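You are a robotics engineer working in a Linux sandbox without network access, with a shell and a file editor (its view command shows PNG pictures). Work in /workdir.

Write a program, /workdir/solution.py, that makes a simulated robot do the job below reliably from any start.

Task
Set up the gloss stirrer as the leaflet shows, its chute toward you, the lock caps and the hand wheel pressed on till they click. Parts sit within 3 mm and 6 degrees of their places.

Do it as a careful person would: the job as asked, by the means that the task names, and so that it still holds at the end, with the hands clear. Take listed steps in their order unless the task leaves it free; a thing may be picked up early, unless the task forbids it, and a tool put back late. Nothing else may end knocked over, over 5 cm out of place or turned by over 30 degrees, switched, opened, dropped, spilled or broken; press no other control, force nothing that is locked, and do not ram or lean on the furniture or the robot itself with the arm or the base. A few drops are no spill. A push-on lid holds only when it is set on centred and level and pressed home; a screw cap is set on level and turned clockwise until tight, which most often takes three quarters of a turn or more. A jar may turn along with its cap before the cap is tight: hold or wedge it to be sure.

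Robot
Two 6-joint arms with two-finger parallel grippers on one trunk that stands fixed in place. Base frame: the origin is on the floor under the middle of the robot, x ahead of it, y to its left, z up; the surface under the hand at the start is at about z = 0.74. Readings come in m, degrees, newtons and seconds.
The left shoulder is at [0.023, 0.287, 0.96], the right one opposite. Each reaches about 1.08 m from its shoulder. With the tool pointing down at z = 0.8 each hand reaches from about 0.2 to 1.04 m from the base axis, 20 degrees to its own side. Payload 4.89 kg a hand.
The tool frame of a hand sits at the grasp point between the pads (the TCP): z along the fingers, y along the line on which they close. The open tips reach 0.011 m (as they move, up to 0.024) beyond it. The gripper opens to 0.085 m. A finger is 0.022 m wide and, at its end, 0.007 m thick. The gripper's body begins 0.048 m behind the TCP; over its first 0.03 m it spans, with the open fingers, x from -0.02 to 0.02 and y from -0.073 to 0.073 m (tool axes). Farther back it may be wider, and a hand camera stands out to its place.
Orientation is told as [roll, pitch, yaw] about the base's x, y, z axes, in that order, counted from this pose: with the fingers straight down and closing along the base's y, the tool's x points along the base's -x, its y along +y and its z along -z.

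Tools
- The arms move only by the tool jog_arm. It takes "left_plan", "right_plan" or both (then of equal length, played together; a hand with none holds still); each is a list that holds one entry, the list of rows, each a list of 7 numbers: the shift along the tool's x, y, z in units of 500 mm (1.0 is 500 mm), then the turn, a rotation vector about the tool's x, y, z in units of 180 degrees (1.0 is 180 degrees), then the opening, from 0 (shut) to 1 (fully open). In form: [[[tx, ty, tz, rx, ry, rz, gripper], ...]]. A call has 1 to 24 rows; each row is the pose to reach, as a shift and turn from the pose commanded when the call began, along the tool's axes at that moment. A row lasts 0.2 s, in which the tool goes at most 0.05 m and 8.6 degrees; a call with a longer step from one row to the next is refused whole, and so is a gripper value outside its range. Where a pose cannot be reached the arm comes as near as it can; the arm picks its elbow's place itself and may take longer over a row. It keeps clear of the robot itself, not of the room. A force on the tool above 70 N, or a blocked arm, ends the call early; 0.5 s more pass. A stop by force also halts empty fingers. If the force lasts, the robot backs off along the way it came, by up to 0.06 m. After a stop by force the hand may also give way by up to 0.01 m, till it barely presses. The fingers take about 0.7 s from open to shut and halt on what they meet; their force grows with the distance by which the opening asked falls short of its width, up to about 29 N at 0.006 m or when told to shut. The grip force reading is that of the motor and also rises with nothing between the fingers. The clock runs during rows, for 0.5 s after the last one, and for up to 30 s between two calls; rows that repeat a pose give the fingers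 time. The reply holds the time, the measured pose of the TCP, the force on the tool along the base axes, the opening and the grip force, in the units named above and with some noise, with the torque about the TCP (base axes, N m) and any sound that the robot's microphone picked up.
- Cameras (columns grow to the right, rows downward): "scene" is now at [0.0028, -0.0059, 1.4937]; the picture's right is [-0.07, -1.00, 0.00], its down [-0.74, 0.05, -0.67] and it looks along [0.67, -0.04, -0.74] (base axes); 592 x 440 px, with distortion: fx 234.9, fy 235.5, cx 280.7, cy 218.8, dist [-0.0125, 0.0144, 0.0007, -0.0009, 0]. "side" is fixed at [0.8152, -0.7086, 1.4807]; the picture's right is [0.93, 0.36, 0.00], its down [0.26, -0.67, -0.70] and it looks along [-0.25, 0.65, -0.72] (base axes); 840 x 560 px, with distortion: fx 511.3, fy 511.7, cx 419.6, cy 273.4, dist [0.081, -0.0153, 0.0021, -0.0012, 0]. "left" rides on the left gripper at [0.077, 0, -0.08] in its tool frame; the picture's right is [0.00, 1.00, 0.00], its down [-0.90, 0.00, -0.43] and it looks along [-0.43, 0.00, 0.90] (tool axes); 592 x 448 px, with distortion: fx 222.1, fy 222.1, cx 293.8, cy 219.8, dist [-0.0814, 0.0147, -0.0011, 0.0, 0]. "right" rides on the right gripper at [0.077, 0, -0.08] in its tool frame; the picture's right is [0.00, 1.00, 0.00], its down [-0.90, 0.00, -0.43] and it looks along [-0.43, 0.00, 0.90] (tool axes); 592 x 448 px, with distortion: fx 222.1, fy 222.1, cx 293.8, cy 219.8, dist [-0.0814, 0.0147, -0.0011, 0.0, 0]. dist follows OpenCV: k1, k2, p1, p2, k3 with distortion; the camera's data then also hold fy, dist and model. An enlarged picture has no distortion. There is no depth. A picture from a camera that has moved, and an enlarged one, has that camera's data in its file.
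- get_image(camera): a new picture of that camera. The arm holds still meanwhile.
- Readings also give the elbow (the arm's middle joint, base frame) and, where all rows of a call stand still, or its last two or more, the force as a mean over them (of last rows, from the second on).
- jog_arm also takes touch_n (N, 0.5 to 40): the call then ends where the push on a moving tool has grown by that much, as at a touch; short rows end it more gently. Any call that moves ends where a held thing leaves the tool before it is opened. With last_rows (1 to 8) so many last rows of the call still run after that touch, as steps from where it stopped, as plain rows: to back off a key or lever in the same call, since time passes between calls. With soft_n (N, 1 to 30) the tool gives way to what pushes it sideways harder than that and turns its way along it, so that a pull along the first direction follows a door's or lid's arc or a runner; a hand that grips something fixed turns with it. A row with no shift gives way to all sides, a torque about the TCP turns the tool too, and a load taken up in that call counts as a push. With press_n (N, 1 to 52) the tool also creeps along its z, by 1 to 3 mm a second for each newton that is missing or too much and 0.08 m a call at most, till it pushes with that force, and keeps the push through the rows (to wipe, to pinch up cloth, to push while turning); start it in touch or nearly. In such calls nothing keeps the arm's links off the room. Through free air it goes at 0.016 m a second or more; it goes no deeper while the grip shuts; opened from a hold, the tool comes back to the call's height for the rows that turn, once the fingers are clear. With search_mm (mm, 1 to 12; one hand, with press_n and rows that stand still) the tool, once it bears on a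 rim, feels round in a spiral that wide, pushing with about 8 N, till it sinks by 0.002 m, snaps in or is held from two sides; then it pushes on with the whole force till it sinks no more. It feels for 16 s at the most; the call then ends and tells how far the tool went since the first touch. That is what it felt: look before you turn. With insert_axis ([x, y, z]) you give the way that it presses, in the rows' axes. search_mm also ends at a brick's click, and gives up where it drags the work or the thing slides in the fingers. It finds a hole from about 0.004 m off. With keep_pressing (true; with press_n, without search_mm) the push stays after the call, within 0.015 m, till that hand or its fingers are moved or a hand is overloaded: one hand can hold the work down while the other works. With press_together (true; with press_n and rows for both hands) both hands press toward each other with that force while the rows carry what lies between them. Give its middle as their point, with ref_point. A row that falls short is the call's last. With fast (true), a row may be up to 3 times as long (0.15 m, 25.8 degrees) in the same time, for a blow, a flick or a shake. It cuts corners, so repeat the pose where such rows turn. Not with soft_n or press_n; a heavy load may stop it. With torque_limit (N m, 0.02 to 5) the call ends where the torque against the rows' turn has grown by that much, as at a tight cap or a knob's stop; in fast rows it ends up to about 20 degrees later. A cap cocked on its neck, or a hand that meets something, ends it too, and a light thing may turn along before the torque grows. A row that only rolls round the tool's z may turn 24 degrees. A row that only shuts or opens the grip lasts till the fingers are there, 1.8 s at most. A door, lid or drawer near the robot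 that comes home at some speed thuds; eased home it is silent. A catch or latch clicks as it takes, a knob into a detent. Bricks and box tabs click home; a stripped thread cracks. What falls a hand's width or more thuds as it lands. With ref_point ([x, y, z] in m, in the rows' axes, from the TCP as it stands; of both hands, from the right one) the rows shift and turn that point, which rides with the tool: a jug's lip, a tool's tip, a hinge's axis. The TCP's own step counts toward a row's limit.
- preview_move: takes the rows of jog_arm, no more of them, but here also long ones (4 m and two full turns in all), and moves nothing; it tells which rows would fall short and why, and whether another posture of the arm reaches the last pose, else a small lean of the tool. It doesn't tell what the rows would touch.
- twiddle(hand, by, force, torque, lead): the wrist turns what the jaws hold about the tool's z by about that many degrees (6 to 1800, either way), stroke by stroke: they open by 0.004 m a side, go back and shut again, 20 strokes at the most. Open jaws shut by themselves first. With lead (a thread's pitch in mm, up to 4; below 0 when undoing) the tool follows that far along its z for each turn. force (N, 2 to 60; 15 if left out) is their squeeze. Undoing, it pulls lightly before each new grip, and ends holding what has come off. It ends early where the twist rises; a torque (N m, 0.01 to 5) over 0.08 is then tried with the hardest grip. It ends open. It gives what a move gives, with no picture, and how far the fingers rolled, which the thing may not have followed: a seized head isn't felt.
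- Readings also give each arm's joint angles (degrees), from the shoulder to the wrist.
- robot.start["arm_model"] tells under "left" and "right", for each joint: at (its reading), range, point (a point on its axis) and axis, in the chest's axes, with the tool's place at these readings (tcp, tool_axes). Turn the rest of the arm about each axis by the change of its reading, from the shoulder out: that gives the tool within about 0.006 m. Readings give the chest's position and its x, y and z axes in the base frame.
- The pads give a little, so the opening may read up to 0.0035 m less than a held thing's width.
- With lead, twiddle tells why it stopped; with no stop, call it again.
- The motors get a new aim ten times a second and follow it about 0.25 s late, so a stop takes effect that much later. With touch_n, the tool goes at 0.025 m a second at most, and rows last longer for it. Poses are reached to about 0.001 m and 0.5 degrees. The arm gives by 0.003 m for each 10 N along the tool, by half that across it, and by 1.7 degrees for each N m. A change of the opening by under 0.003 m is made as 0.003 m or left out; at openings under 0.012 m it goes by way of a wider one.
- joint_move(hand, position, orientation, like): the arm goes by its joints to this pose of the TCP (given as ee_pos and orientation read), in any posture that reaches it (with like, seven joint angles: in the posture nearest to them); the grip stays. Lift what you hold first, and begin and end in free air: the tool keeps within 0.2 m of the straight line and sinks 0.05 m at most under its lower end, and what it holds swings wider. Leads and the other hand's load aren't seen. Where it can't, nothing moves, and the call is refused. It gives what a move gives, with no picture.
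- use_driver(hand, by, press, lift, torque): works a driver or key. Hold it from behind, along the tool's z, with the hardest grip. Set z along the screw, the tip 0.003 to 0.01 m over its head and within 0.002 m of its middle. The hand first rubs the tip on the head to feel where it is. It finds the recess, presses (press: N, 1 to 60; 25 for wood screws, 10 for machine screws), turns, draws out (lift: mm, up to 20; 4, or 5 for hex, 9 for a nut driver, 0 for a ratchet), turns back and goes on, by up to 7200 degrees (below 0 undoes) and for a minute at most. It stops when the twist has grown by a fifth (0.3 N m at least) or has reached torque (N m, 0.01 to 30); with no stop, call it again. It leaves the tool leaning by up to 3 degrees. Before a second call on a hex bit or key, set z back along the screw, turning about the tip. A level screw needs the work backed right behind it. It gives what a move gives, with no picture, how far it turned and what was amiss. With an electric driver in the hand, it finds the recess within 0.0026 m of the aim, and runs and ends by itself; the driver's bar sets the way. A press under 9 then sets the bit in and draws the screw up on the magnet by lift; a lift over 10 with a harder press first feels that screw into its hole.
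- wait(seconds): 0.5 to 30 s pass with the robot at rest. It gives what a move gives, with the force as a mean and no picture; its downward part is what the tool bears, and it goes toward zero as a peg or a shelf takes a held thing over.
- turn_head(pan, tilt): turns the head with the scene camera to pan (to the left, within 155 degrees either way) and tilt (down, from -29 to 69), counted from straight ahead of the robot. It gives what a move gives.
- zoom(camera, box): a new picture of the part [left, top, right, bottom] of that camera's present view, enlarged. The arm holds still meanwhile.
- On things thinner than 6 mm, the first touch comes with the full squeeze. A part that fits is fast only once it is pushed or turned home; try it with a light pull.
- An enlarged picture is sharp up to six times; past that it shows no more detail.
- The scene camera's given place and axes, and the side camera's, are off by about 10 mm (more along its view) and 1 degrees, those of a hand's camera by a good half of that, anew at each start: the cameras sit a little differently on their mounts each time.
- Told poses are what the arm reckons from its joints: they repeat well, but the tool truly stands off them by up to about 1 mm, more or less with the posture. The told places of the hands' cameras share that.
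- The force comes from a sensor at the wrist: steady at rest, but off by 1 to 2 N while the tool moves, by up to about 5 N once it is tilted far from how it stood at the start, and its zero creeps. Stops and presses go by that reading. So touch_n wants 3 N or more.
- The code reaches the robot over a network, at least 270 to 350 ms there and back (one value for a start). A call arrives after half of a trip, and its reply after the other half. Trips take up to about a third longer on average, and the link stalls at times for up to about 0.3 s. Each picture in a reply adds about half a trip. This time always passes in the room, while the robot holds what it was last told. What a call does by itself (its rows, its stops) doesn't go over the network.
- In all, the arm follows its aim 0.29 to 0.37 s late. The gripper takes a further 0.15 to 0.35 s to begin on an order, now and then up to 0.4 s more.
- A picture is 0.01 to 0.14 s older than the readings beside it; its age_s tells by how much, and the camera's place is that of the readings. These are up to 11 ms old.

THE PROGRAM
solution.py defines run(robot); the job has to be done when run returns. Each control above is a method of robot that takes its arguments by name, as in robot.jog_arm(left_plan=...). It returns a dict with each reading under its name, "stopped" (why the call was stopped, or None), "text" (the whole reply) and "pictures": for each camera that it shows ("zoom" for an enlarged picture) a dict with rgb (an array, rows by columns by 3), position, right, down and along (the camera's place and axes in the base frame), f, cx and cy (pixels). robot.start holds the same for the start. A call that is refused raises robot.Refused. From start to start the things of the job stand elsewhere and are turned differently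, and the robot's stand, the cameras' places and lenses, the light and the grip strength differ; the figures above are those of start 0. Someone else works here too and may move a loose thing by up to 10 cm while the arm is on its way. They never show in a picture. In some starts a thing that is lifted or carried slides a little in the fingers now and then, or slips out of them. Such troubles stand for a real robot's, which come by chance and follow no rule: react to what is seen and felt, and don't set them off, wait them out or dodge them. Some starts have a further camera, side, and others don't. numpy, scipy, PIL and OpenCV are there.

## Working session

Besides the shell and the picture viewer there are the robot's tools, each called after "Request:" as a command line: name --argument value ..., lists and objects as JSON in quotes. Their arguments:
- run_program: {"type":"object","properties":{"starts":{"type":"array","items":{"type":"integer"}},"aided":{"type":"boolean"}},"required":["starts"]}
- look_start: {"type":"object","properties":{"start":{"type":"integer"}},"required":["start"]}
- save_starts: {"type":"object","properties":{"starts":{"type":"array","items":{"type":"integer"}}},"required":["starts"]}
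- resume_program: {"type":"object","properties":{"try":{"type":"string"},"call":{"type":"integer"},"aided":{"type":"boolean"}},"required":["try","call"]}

Start 0 reads:
time_s: 0.0
left_ee_pos: [0.5411, 0.1476, 1.0574]
left_orientation: [0.0, 0.0, 0.0]
left_force: [0.0, 0.0, 0.0]
left_ft_torque: [0.0, 0.0, 0.0]
left_finger_gap: 0.0853
left_grasp_force: 0.0
left_joint angles: [15.5, 7.2, 0.0, 94.9, 102.1, 90.0, 15.5]
left_elbow: [0.109, 0.3991, 1.3823]
right_ee_pos: [0.6704, -0.278, 1.0035]
right_orientation: [0.0, 0.1, 0.1]
right_force: [0.0, 0.0, 0.0]
right_ft_torque: [0.0, 0.0, 0.0]
right_finger_gap: 0.0853
right_grasp_force: 0.1
right_joint angles: [0.8, 19.0, 0.0, 88.2, 107.1, 90.0, 0.7]
right_elbow: [0.198, -0.4111, 1.362]
chest position: [0.0, -0.0001, 0.9601]
chest axes: [[1.0, 0.0, 0.0], [0.0, 1.0, 0.0], [0.0, 0.0, 1.0]]
head pan, tilt: [-3.8, 47.9]
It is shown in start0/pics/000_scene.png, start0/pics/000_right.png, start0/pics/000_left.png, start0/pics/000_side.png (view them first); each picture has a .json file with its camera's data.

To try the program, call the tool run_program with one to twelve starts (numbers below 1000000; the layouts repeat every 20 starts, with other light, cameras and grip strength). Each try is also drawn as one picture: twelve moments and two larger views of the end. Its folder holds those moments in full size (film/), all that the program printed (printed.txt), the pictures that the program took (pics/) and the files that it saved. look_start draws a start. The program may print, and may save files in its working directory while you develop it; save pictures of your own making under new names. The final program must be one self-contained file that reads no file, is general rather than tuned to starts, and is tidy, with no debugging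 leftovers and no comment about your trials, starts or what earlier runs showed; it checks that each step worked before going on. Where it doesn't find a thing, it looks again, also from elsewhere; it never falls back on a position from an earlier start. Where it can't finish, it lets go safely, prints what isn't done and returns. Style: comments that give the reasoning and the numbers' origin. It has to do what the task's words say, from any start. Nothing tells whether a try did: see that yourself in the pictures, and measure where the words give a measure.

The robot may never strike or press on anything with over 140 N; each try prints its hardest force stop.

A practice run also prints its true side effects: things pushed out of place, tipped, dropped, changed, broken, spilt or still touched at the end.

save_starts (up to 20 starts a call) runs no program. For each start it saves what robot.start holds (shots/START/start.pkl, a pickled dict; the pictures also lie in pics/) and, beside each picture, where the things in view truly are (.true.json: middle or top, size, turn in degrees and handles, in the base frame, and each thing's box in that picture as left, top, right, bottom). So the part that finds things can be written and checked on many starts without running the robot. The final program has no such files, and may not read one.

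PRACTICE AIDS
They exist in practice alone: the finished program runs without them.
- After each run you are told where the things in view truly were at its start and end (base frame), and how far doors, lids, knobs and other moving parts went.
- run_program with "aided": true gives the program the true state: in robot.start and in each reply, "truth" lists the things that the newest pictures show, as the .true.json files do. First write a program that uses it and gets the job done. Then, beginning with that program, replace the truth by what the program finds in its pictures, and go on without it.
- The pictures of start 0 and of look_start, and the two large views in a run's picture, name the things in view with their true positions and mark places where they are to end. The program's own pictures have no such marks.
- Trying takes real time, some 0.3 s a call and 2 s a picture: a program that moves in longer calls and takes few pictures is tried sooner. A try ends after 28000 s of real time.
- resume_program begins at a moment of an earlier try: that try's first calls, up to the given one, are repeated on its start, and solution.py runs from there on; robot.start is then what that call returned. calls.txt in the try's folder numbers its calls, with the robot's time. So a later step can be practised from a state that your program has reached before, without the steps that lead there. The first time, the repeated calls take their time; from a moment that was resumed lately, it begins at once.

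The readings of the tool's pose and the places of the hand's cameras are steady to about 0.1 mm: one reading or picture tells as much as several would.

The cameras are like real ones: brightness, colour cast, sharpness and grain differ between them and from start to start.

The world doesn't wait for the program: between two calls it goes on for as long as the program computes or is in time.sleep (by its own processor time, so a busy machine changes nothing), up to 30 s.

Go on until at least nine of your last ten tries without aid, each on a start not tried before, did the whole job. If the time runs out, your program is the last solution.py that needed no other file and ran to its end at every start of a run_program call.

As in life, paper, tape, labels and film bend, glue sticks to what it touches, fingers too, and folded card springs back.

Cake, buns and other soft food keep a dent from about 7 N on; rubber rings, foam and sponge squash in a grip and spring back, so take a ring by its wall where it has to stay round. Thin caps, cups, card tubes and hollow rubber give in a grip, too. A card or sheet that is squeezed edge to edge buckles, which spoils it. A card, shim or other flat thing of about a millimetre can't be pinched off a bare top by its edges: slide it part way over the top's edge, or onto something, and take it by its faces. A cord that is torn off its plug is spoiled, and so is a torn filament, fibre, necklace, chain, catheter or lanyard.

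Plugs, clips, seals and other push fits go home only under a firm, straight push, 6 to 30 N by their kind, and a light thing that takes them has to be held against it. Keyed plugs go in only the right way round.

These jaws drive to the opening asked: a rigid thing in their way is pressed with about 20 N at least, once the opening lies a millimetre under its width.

```bash
cd /workdir; ls -laR . | head -50; cat start0/pics/*.json; nproc; free -g; python3 -c "import cv2, scipy, numpy; print(cv2.__version__, scipy.__version__, numpy.__version__)"; python3 --version; pip list 2>/dev/null
```

```text
.:
total 16
drwxr-xr-x  4 agent agent 4096 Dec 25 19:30 .
drwxr-xr-x 22 root  root  4096 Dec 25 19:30 ..
drwxr-xr-x  2 agent agent 4096 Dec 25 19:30 pics
drwxr-xr-x  3 agent agent 4096 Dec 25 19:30 start0

./pics:
total 8
drwxr-xr-x 2 agent agent 4096 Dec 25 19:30 .
drwxr-xr-x 4 agent agent 4096 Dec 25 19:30 ..

./start0:
total 12
drwxr-xr-x 3 agent agent 4096 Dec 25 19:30 .
drwxr-xr-x 4 agent agent 4096 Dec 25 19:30 ..
drwxr-xr-x 2 agent agent 4096 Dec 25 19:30 pics

./start0/pics:
total 1688
drwxr-xr-x 2 agent agent   4096 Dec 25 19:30 .
drwxr-xr-x 3 agent agent   4096 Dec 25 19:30 ..
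-rw-r--r-- 1 agent agent    272 Jan  1  1970 000_left.json
-rw-r--r-- 1 agent agent 371862 Jan  1  1970 000_left.png
-rw-r--r-- 1 agent agent    272 Jan  1  1970 000_right.json
-rw-r--r-- 1 agent agent 396538 Jan  1  1970 000_right.png
-rw-r--r-- 1 agent agent    279 Jan  1  1970 000_scene.json
-rw-r--r-- 1 agent agent 369436 Jan  1  1970 000_scene.png
-rw-r--r-- 1 agent agent    274 Jan  1  1970 000_side.json
-rw-r--r-- 1 agent agent 558523 Jan  1  1970 000_side.png
{"position": [0.4647, 0.1472, 1.1369], "right": [-0.0001, 1.0, 0.0007], "down": [0.9034, -0.0002, 0.4287], "along": [0.4287, 0.0007, -0.9034], "f": 222.1, "cx": 293.8, "cy": 219.8, "fy": 222.1, "dist": [-0.0814, 0.0147, -0.0011, 0.0, 0], "model": "radial", "age_s": 0.015}{"position": [0.5933, -0.2788, 1.0838], "right": [-0.0008, 1.0, 0.0015], "down": [0.9042, 0.0001, 0.4271], "along": [0.4271, 0.0017, -0.9042], "f": 222.1, "cx": 293.8, "cy": 219.8, "fy": 222.1, "dist": [-0.0814, 0.0147, -0.0011, 0.0, 0], "model": "radial", "age_s": 0.017}{"position": [0.0028, -0.0059, 1.4937], "right": [-0.0664, -0.9978, 0.0], "down": [-0.7406, 0.0493, -0.6701], "along": [0.6686, -0.0445, -0.7422], "f": 234.9, "cx": 280.7, "cy": 218.8, "fy": 235.5, "dist": [-0.0125, 0.0144, 0.0007, -0.0009, 0], "model": "radial", "age_s": 0.018}{"position": [0.8152, -0.7086, 1.4807], "right": [0.9332, 0.3592, 0.0], "down": [0.257, -0.6677, -0.6987], "along": [-0.251, 0.6521, -0.7154], "f": 511.3, "cx": 419.6, "cy": 273.4, "fy": 511.7, "dist": [0.081, -0.0153, 0.0021, -0.0012, 0], "model": "radial", "age_s": 0.017}2
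               total        used        free      shared  buff/cache   available
Mem:               3           0           3           0           0           3
Swap:              0           0           0
4.12.0 1.16.1 2.3.5
Python 3.13.15
```

View /workdir/start0/pics/000_scene.png

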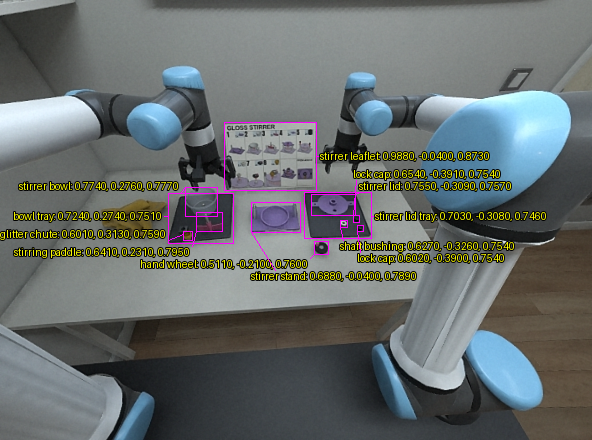

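View /workdir/start0/pics/000_side.png

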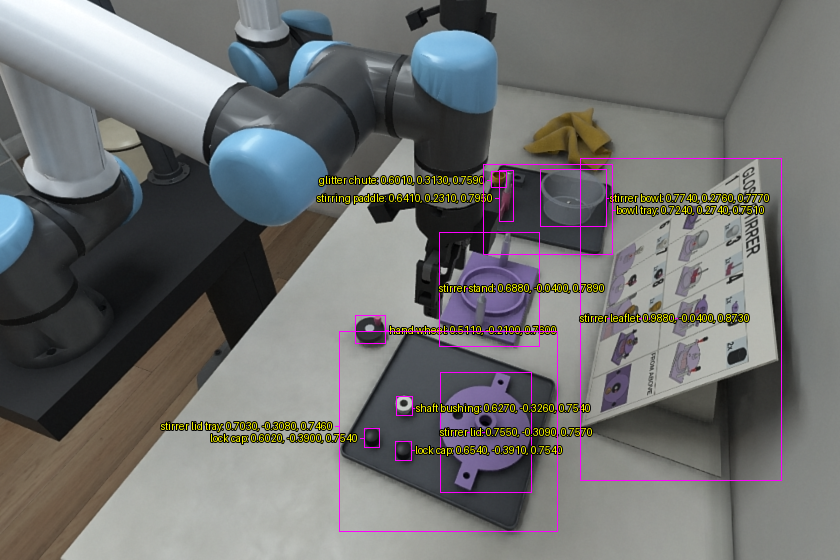

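View /workdir/start0/pics/000_left.png

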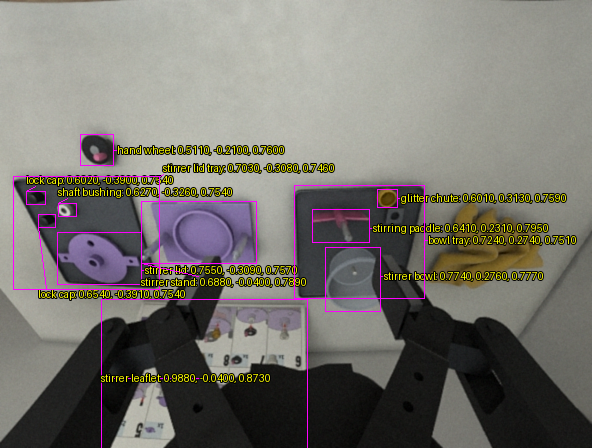

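View /workdir/start0/pics/000_right.png

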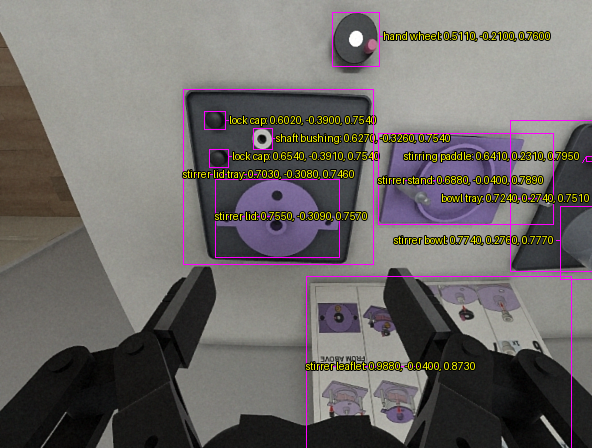

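Request:
save_starts --starts '[0,1,2,3,4,5,6,7,8,9,10,11,12,13,14,15,16,17,18,19]'

```text
shots/0: start.pkl, pics/000_scene.true.json, pics/000_right.true.json, pics/000_left.true.json, pics/000_side.true.json
shots/1: start.pkl, pics/000_scene.true.json, pics/000_right.true.json, pics/000_left.true.json, pics/000_side.true.json
shots/2: start.pkl, pics/000_scene.true.json, pics/000_right.true.json, pics/000_left.true.json, pics/000_side.true.json
shots/3: start.pkl, pics/000_scene.true.json, pics/000_right.true.json, pics/000_left.true.json, pics/000_side.true.json
shots/4: start.pkl, pics/000_scene.true.json, pics/000_right.true.json, pics/000_left.true.json, pics/000_side.true.json
shots/5: start.pkl, pics/000_scene.true.json, pics/000_right.true.json, pics/000_left.true.json, pics/000_side.true.json
shots/6: start.pkl, pics/000_scene.true.json, pics/000_right.true.json, pics/000_left.true.json, pics/000_side.true.json
shots/7: start.pkl, pics/000_scene.true.json, pics/000_right.true.json, pics/000_left.true.json, pics/000_side.true.json
shots/8: start.pkl, pics/000_scene.true.json, pics/000_right.true.json, pics/000_left.true.json, pics/000_side.true.json
shots/9: start.pkl, pics/000_scene.true.json, pics/000_right.true.json, pics/000_left.true.json, pics/000_side.true.json
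shots/10: start.pkl, pics/000_scene.true.json, pics/000_right.true.json, pics/000_left.true.json, pics/000_side.true.json
shots/11: start.pkl, pics/000_scene.true.json, pics/000_right.true.json, pics/000_left.true.json, pics/000_side.true.json
shots/12: start.pkl, pics/000_scene.true.json, pics/000_right.true.json, pics/000_left.true.json, pics/000_side.true.json
shots/13: start.pkl, pics/000_scene.true.json, pics/000_right.true.json, pics/000_left.true.json, pics/000_side.true.json
shots/14: start.pkl, pics/000_scene.true.json, pics/000_right.true.json, pics/000_left.true.json, pics/000_side.true.json
shots/15: start.pkl, pics/000_scene.true.json, pics/000_right.true.json, pics/000_left.true.json, pics/000_side.true.json
shots/16: start.pkl, pics/000_scene.true.json, pics/000_right.true.json, pics/000_left.true.json, pics/000_side.true.json
shots/17: start.pkl, pics/000_scene.true.json, pics/000_right.true.json, pics/000_left.true.json, pics/000_side.true.json
shots/18: start.pkl, pics/000_scene.true.json, pics/000_right.true.json, pics/000_left.true.json, pics/000_side.true.json
shots/19: start.pkl, pics/000_scene.true.json, pics/000_right.true.json, pics/000_left.true.json, pics/000_side.true.json
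```

```bash
cd /workdir; cat > solution.py <<'EOF'
import numpy as np
def run(robot):
    s=robot.start
    print({k:(v if k not in('pictures',) else list(v)) for k,v in s.items()})
    r=robot.zoom(camera="scene", box=[220,118,322,194])
    print(r['text'])
    print({k:(v if k!='rgb' else v.shape) for k,v in r['pictures']['zoom'].items()})
    r=robot.zoom(camera="scene", box=[245,190,310,240])
    r=robot.zoom(camera="scene", box=[160,180,240,250])
    r=robot.zoom(camera="scene", box=[300,185,380,260])
EOF
```

```text
(no output)
```

Request:
run_program --starts '[0]' --aided true

```text
start 0: the program ran to its end; ended at 2 s after 4 calls; force stops 0; side effects: none; picture: runs/002_start0/film.png
truly, at the start (base frame, m): stirrer bowl middle [0.774, 0.276, 0.777], turned -88.0 degrees; stirring paddle middle [0.641, 0.231, 0.795], turned -88.0 degrees; stirrer lid middle [0.755, -0.309, 0.757], turned -92.0 degrees; shaft bushing middle [0.627, -0.326, 0.754], turned -92.0 degrees; glitter chute middle [0.601, 0.313, 0.759], turned 93.0 degrees; lock cap middle [0.602, -0.39, 0.754], turned -92.0 degrees; lock cap middle [0.654, -0.391, 0.754], turned -92.0 degrees; hand wheel middle [0.511, -0.21, 0.76], turned 57.0 degrees; stirrer lid tray middle [0.703, -0.308, 0.746], turned -92.0 degrees; stirrer stand middle [0.688, -0.04, 0.789], turned -90.0 degrees; bowl tray middle [0.724, 0.274, 0.751], turned -88.0 degrees; stirrer leaflet middle [0.988, -0.04, 0.873], turned -90.0 degrees
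truly, at the end (base frame, m): stirrer bowl middle [0.774, 0.276, 0.777], turned -88.0 degrees; stirring paddle middle [0.641, 0.231, 0.795], turned -88.0 degrees; stirrer lid middle [0.755, -0.309, 0.757], turned -92.0 degrees; shaft bushing middle [0.627, -0.326, 0.754], turned -92.0 degrees; glitter chute middle [0.601, 0.313, 0.759], turned 93.0 degrees; lock cap middle [0.602, -0.39, 0.754], turned -92.0 degrees; lock cap middle [0.654, -0.391, 0.754], turned -92.0 degrees; hand wheel middle [0.511, -0.21, 0.76], turned 57.0 degrees; stirrer lid tray middle [0.703, -0.308, 0.746], turned -92.0 degrees; stirrer stand middle [0.688, -0.04, 0.789], turned -90.0 degrees; bowl tray middle [0.724, 0.274, 0.751], turned -88.0 degrees; stirrer leaflet middle [0.988, -0.04, 0.873], turned -90.0 degrees
wheel', 'centre': [0.511, -0.21, 0.76], 'size': [0.052, 0.052, 0.04], 'yaw': 57.0, 'tilt': 0, 'foot_top_z': [0.74, 0.78]}, {'name': 'stirrer lid tray', 'centre': [0.703, -0.308, 0.746], 'size': [0.25, 0.27, 0.012], 'yaw': -92.0, 'tilt': 0, 'foot_top_z': [0.74, 0.752]}, {'name': 'stirrer stand', 'centre': [0.688, -0.04, 0.789], 'size': [0.2, 0.14, 0.097], 'yaw': -90.0, 'tilt': 0, 'foot_top_z': [0.74, 0.837]}, {'name': 'bowl tray', 'centre': [0.724, 0.274, 0.751], 'size': [0.25, 0.27, 0.022], 'yaw': -88.0, 'tilt': 0, 'foot_top_z': [0.74, 0.762]}, {'name': 'stirrer leaflet', 'centre': [0.988, -0.04, 0.873], 'size': [0.42, 0.193, 0.265], 'yaw': -90.0, 'tilt': 0, 'foot_top_z': [0.74, 1.005]}], 'pictures': ['scene', 'right', 'left', 'side'], 'arm_model': {'left': {'at': [15.52, 7.17, 0.0, 94.92, 102.11, 89.98, 15.55], 'range': [[-170.0, 170.0], [-95.0, 112.0], [0.0, 0.0], [2.0, 164.0], [-66.0, 273.0], [-170.0, 170.0], [-175.0, 175.0]], 'point': [[0.06, 0.42, 0.0], [0.0231, 0.287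, 0.0], [0.0231, 0.287, 0.0], [0.1093, 0.3991, 0.4217], [0.4786, 0.2965, 0.3396], [0.4446, 0.1741, 0.3396], [0.541, 0.1473, 0.2396]], 'axis': [[0.0, 0.0, -1.0], [0.2676, 0.9635, 0.0], [0.0, 0.0, 0.0], [0.2676, 0.9635, 0.0], [-0.2676, -0.9635, 0.0], [0.9635, -0.2676, 0.0003], [-0.0002, 0.0004, 1.0]], 'slides': [False, False, False, False, False, False, False], 'tcp': [0.541, 0.1473, 0.0975], 'tool_axes': [[-1.0, -0.0005, -0.0002], [-0.0005, 1.0, -0.0004], [0.0002, -0.0004, -1.0]]}, 'right': {'at': [0.75, 18.99, 0.0, 88.22, 107.12, 89.98, 0.7], 'range': [[-170.0, 170.0], [-95.0, 112.0], [0.0, 0.0], [2.0, 164.0], [-66.0, 273.0], [-170.0, 170.0], [-175.0, 175.0]], 'point': [[0.06, -0.42, 0.0], [0.0582, -0.282, 0.0], [0.0582, -0.282, 0.0], [0.1982, -0.4112, 0.4019], [0.5726, -0.4063, 0.2858], [0.5709, -0.2793, 0.2858], [0.6708, -0.2779, 0.1857]], 'axis': [[0.0, 0.0, 1.0], [-0.0131, 0.9999, 0.0], [0.0, 0.0, 0.0], [-0.0131, 0.9999, 0.0], [0.0131, -0.9999, 0.0], [-0.9999, -0.0131, 0.0018], [-0.0018, 0.0003, -1.0]], 'slides': [False, False, False, False, False, False, False], 'tcp': [0.6705, -0.2779, 0.0436], 'tool_axes': [[-1.0, -0.001, 0.0018], [-0.001, 1.0, 0.0003], [-0.0018, 0.0003, -1.0]]}}}
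5.79 times; it has an f, cx and cy of its own
{'position': array([ 0.0028, -0.0059,  1.4937]), 'right': array([-0.0664, -0.9978,  0.    ]), 'down': array([-0.7406,  0.0493, -0.6701]), 'along': array([ 0.6686, -0.0445, -0.7423]), 'f': 1359.4, 'cx': 351.7, 'cy': 585.4, 'age_s': 0.019, 'rgb': (444, 592, 3)}
```

```bash
cd /workdir; ls -R runs/002_start0; cat runs/002_start0/printed.txt | head -c 6000; echo; cat runs/002_start0/calls.txt; cat shots/0/pics/000_scene.true.json
```

```text
runs/002_start0:
calls.txt
film
film.png
pics
printed.txt
solution.py

runs/002_start0/film:
00_0s.png
01_0s.png
02_0s.png
03_0s.png
04_0s.png
05_0s.png
06_2s.png
07_2s.png
08_2s.png
09_2s.png
10_2s.png
11_2s.png

runs/002_start0/pics:
000_left.json
000_left.png
000_right.json
000_right.png
000_scene.json
000_scene.png
000_side.json
000_side.png
001_zoom.json
001_zoom.png
002_zoom.json
002_zoom.png
003_zoom.json
003_zoom.png
004_zoom.json
004_zoom.png
{'stopped': None, 'text': 'time_s: 0.0\nleft_ee_pos: [0.5411, 0.1476, 1.0574]\nleft_orientation: [0.0, 0.0, 0.0]\nleft_force: [0.0, 0.0, 0.0]\nleft_ft_torque: [0.0, 0.0, 0.0]\nleft_finger_gap: 0.0853\nleft_grasp_force: 0.0\nleft_joint angles: [15.5, 7.2, 0.0, 94.9, 102.1, 90.0, 15.5]\nleft_elbow: [0.109, 0.3991, 1.3823]\nright_ee_pos: [0.6704, -0.278, 1.0035]\nright_orientation: [0.0, 0.1, 0.1]\nright_force: [0.0, 0.0, 0.0]\nright_ft_torque: [0.0, 0.0, 0.0]\nright_finger_gap: 0.0853\nright_grasp_force: 0.1\nright_joint angles: [0.8, 19.0, 0.0, 88.2, 107.1, 90.0, 0.7]\nright_elbow: [0.198, -0.4111, 1.362]\nchest position: [0.0, -0.0001, 0.9601]\nchest axes: [[1.0, 0.0, 0.0], [0.0, 1.0, 0.0], [0.0, 0.0, 1.0]]\nhead pan, tilt: [-3.8, 47.9]', 'time_s': 0.0, 'left_ee_pos': [0.5411, 0.1476, 1.0574], 'left_orientation': [0.0, 0.0, 0.0], 'left_force':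 [0.0, 0.0, 0.0], 'left_ft_torque': [0.0, 0.0, 0.0], 'left_finger_gap': 0.0853, 'left_grasp_force': 0.0, 'left_joint angles': [15.5, 7.2, 0.0, 94.9, 102.1, 90.0, 15.5], 'left_elbow': [0.109, 0.3991, 1.3823], 'right_ee_pos': [0.6704, -0.278, 1.0035], 'right_orientation': [0.0, 0.1, 0.1], 'right_force': [0.0, 0.0, 0.0], 'right_ft_torque': [0.0, 0.0, 0.0], 'right_finger_gap': 0.0853, 'right_grasp_force': 0.1, 'right_joint angles': [0.8, 19.0, 0.0, 88.2, 107.1, 90.0, 0.7], 'right_elbow': [0.198, -0.4111, 1.362], 'chest position': [0.0, -0.0001, 0.9601], 'chest axes': [[1.0, 0.0, 0.0], [0.0, 1.0, 0.0], [0.0, 0.0, 1.0]], 'head pan, tilt': [-3.8, 47.9], 'truth': [{'name': 'stirrer bowl', 'centre': [0.774, 0.276, 0.777], 'size': [0.137, 0.137, 0.066], 'yaw': -88.0, 'tilt': 0, 'foot_top_z': [0.744, 0.81]}, {'name': 'stirring paddle', 'centre': [0.641, 0.231, 0.795], 'size': [0.104, 0.018, 0.102], 'yaw': -88.0, 'tilt': 0, 'foot_top_z': [0.744, 0.846]}, {'name': 'stirrer lid', 'centre': [0.755, -0.309, 0.757], 'size': [0.2, 0.137, 0.026], 'yaw': -92.0, 'tilt': 0, 'foot_top_z': [0.744, 0.77]}, {'name': 'shaft bushing', 'centre': [0.627, -0.326, 0.754], 'size': [0.026, 0.026, 0.02], 'yaw': -92.0, 'tilt': 0, 'foot_top_z': [0.744, 0.764]}, {'name': 'glitter chute', 'centre': [0.601, 0.313, 0.759], 'size': [0.032, 0.032, 0.031], 'yaw': 93.0, 'tilt': 0, 'foot_top_z': [0.744, 0.775]}, {'name': 'lock cap', 'centre': [0.602, -0.39, 0.754], 'size': [0.022, 0.022, 0.02], 'yaw': -92.0, 'tilt': 0, 'foot_top_z': [0.744, 0.764]}, {'name': 'lock cap', 'centre': [0.654, -0.391, 0.754], 'size': [0.022, 0.022, 0.02], 'yaw': -92.0, 'tilt': 0, 'foot_top_z': [0.744, 0.764]}, {'name': 'hand wheel', 'centre': [0.511, -0.21, 0.76], 'size': [0.052, 0.052, 0.04], 'yaw': 57.0, 'tilt': 0, 'foot_top_z': [0.74,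 0.78]}, {'name': 'stirrer lid tray', 'centre': [0.703, -0.308, 0.746], 'size': [0.25, 0.27, 0.012], 'yaw': -92.0, 'tilt': 0, 'foot_top_z': [0.74, 0.752]}, {'name': 'stirrer stand', 'centre': [0.688, -0.04, 0.789], 'size': [0.2, 0.14, 0.097], 'yaw': -90.0, 'tilt': 0, 'foot_top_z': [0.74, 0.837]}, {'name': 'bowl tray', 'centre': [0.724, 0.274, 0.751], 'size': [0.25, 0.27, 0.022], 'yaw': -88.0, 'tilt': 0, 'foot_top_z': [0.74, 0.762]}, {'name': 'stirrer leaflet', 'centre': [0.988, -0.04, 0.873], 'size': [0.42, 0.193, 0.265], 'yaw': -90.0, 'tilt': 0, 'foot_top_z': [0.74, 1.005]}], 'pictures': ['scene', 'right', 'left', 'side'], 'arm_model': {'left': {'at': [15.52, 7.17, 0.0, 94.92, 102.11, 89.98, 15.55], 'range': [[-170.0, 170.0], [-95.0, 112.0], [0.0, 0.0], [2.0, 164.0], [-66.0, 273.0], [-170.0, 170.0], [-175.0, 175.0]], 'point': [[0.06, 0.42, 0.0], [0.0231, 0.287, 0.0], [0.0231, 0.287, 0.0], [0.1093, 0.3991, 0.4217], [0.4786, 0.2965, 0.3396], [0.4446, 0.1741, 0.3396], [0.541, 0.1473, 0.2396]], 'axis': [[0.0, 0.0, -1.0], [0.2676, 0.9635, 0.0], [0.0, 0.0, 0.0], [0.2676, 0.9635, 0.0], [-0.2676, -0.9635, 0.0], [0.9635, -0.2676, 0.0003], [-0.0002, 0.0004, 1.0]], 'slides': [False, False, False, False, False, False, False], 'tcp': [0.541, 0.1473, 0.0975], 'tool_axes': [[-1.0, -0.0005, -0.0002], [-0.0005, 1.0, -0.0004], [0.0002, -0.0004, -1.0]]}, 'right': {'at': [0.75, 18.99, 0.0, 88.22, 107.12, 89.98, 0.7], 'range': [[-170.0, 170.0], [-95.0, 112.0], [0.0, 0.0], [2.0, 164.0], [-66.0, 273.0], [-170.0, 170.0], [-175.0, 175.0]], 'point': [[0.06, -0.42, 0.0], [0.0582, -0.282, 0.0], [0.0582, -0.282, 0.0], [0.1982, -0.4112, 0.4019], [0.5726, -0.4063, 0.2858], [0.5709, -0.2793, 0.2858], [0.6708, -0.2779, 0.1857]], 'axis': [[0.0, 0.0, 1.0], [-0.0131, 0.9999, 0.0], [0.0, 0.0, 0.0], [-0.0131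, 0.9999, 0.0], [0.0131, -0.9999, 0.0], [-0.9999, -0.0131, 0.0018], [-0.0018, 0.0003, -1.0]], 'slides': [False, False, False, False, False, False, False], 'tcp': [0.6705, -0.2779, 0.0436], 'tool_axes': [[-1.0, -0.001, 0.0018], [-0.001, 1.0, 0.0003], [-0.0018, 0.0003, -1.0]]}}}
5.79 times; it has an f, cx and cy of its own
{'position': array([ 0.0028, -0.0059,  1.4937]), 'right': array([-0.0664, -0.9978,  0.    ]), 'down': array([-0.7406,  0.0493, -0.6701]), 'along': array([ 0.6686, -0.0445, -0.7423]), 'f': 1359.4, 'cx': 351.7, 'cy': 585.4, 'age_s': 0.019, 'rgb': (444, 592, 3)}

1 0.2 s zoom
2 0.7 s zoom
3 1.1 s zoom
4 1.6 s zoom
{"time_s": 0.0, "things": [{"name": "stirrer bowl", "centre": [0.774, 0.276, 0.777], "size": [0.137, 0.137, 0.066], "yaw": -88.0, "tilt": 0, "foot_top_z": [0.744, 0.81], "box": [185, 187, 217, 216]}, {"name": "stirring paddle", "centre": [0.641, 0.231, 0.795], "size": [0.104, 0.018, 0.102], "yaw": -88.0, "tilt": 0, "foot_top_z": [0.744, 0.846], "box": [196, 212, 222, 231]}, {"name": "stirrer lid", "centre": [0.755, -0.309, 0.757], "size": [0.2, 0.137, 0.026], "yaw": -92.0, "tilt": 0, "foot_top_z": [0.744, 0.77], "box": [311, 194, 355, 215]}, {"name": "shaft bushing", "centre": [0.627, -0.326, 0.754], "size": [0.026, 0.026, 0.02], "yaw": -92.0, "tilt": 0, "foot_top_z": [0.744, 0.764], "box": [340, 220, 347, 227]}, {"name": "glitter chute", "centre": [0.601, 0.313, 0.759], "size": [0.032, 0.032, 0.031], "yaw": 93.0, "tilt": 0, "foot_top_z": [0.744, 0.775], "box": [183, 231, 192, 240]}, {"name": "lock cap", "centre": [0.602, -0.39, 0.754], "size": [0.022, 0.022, 0.02], "yaw": -92.0, "tilt": 0, "foot_top_z": [0.744, 0.764], "box": [357, 225, 363, 231]}, {"name": "lock cap", "centre": [0.654, -0.391, 0.754], "size": [0.022, 0.022, 0.02], "yaw": -92.0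, "tilt": 0, "foot_top_z": [0.744, 0.764], "box": [353, 215, 359, 222]}, {"name": "hand wheel", "centre": [0.511, -0.21, 0.76], "size": [0.052, 0.052, 0.04], "yaw": 57.0, "tilt": 0, "foot_top_z": [0.74, 0.78], "box": [314, 241, 328, 254]}, {"name": "stirrer lid tray", "centre": [0.703, -0.308, 0.746], "size": [0.25, 0.27, 0.012], "yaw": -92.0, "tilt": 0, "foot_top_z": [0.74, 0.752], "box": [304, 192, 371, 238]}, {"name": "stirrer stand", "centre": [0.688, -0.04, 0.789], "size": [0.2, 0.14, 0.097], "yaw": -90.0, "tilt": 0, "foot_top_z": [0.74, 0.837], "box": [251, 202, 300, 232]}, {"name": "bowl tray", "centre": [0.724, 0.274, 0.751], "size": [0.25, 0.27, 0.022], "yaw": -88.0, "tilt": 0, "foot_top_z": [0.74, 0.762], "box": [168, 193, 233, 243]}, {"name": "stirrer leaflet", "centre": [0.988, -0.04, 0.873], "size": [0.42, 0.193, 0.265], "yaw": -90.0, "tilt": 0, "foot_top_z": [0.74, 1.005], "box": [224, 122, 316, 190]}]}
```

View /workdir/runs/002_start0/pics/001_zoom.png

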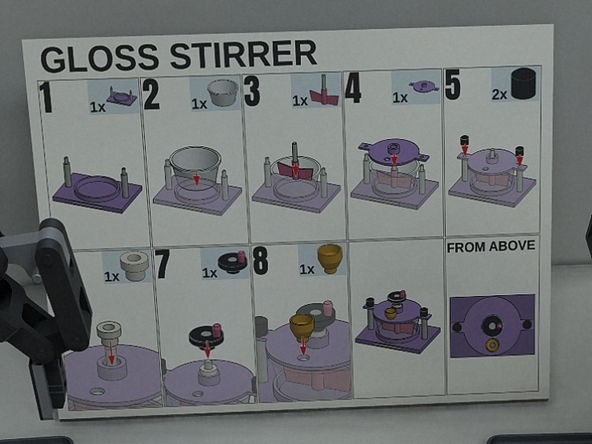

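```bash
cd /workdir; cat > /tmp/sum.py <<'EOF'
import json,pickle,glob
for i in range(20):
    s=pickle.load(open(f'shots/{i}/start.pkl','rb'))
    th={}
    for f in glob.glob(f'shots/{i}/pics/*.true.json'):
        for t in json.load(open(f))['things']:
            th[(t['name'],tuple(t['centre']))]=t
    print('==',i,list(s['pictures']),s['left_ee_pos'],s['right_ee_pos'],s['head pan, tilt'],s['chest position'])
    for k in sorted(th):
        t=th[k]; print('  ',t['name'][-12:],t['centre'],t['size'],t['yaw'],t['foot_top_z'][0])
EOF
python3 /tmp/sum.py > /tmp/sum.txt; head -80 /tmp/sum.txt; grep == /tmp/sum.txt
```

```text
== 0 ['scene', 'right', 'left', 'side'] [0.5411, 0.1476, 1.0574] [0.6704, -0.278, 1.0035] [-3.8, 47.9] [0.0, -0.0001, 0.9601]
   bowl tray [0.724, 0.274, 0.751] [0.25, 0.27, 0.022] -88.0 0.74
   litter chute [0.601, 0.313, 0.759] [0.032, 0.032, 0.031] 93.0 0.744
   hand wheel [0.511, -0.21, 0.76] [0.052, 0.052, 0.04] 57.0 0.74
   lock cap [0.602, -0.39, 0.754] [0.022, 0.022, 0.02] -92.0 0.744
   lock cap [0.654, -0.391, 0.754] [0.022, 0.022, 0.02] -92.0 0.744
   haft bushing [0.627, -0.326, 0.754] [0.026, 0.026, 0.02] -92.0 0.744
   stirrer bowl [0.774, 0.276, 0.777] [0.137, 0.137, 0.066] -88.0 0.744
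   rrer leaflet [0.988, -0.04, 0.873] [0.42, 0.193, 0.265] -90.0 0.74
   stirrer lid [0.755, -0.309, 0.757] [0.2, 0.137, 0.026] -92.0 0.744
   rer lid tray [0.703, -0.308, 0.746] [0.25, 0.27, 0.012] -92.0 0.74
   tirrer stand [0.688, -0.04, 0.789] [0.2, 0.14, 0.097] -90.0 0.74
   rring paddle [0.641, 0.231, 0.795] [0.104, 0.018, 0.102] -88.0 0.744
== 1 ['scene', 'right', 'left', 'side'] [0.59, 0.3603, 1.0059] [0.5915, -0.2245, 1.0751] [5.5, 51.0] [0.0, 0.0001, 0.96]
   bowl tray [0.616, 0.319, 0.751] [0.25, 0.27, 0.022] -91.0 0.74
== 0 ['scene', 'right', 'left', 'side'] [0.5411, 0.1476, 1.0574] [0.6704, -0.278, 1.0035] [-3.8, 47.9] [0.0, -0.0001, 0.9601]
== 1 ['scene', 'right', 'left', 'side'] [0.59, 0.3603, 1.0059] [0.5915, -0.2245, 1.0751] [5.5, 51.0] [0.0, 0.0001, 0.96]Traceback (most recent call last):
  File "/tmp/sum.py", line 10, in <module>
    t=th[k]; print('  ',t['name'][-12:],t['centre'],t['size'],t['yaw'],t['foot_top_z'][0])
                                                    ~^^^^^^^^
KeyError: 'size'
```

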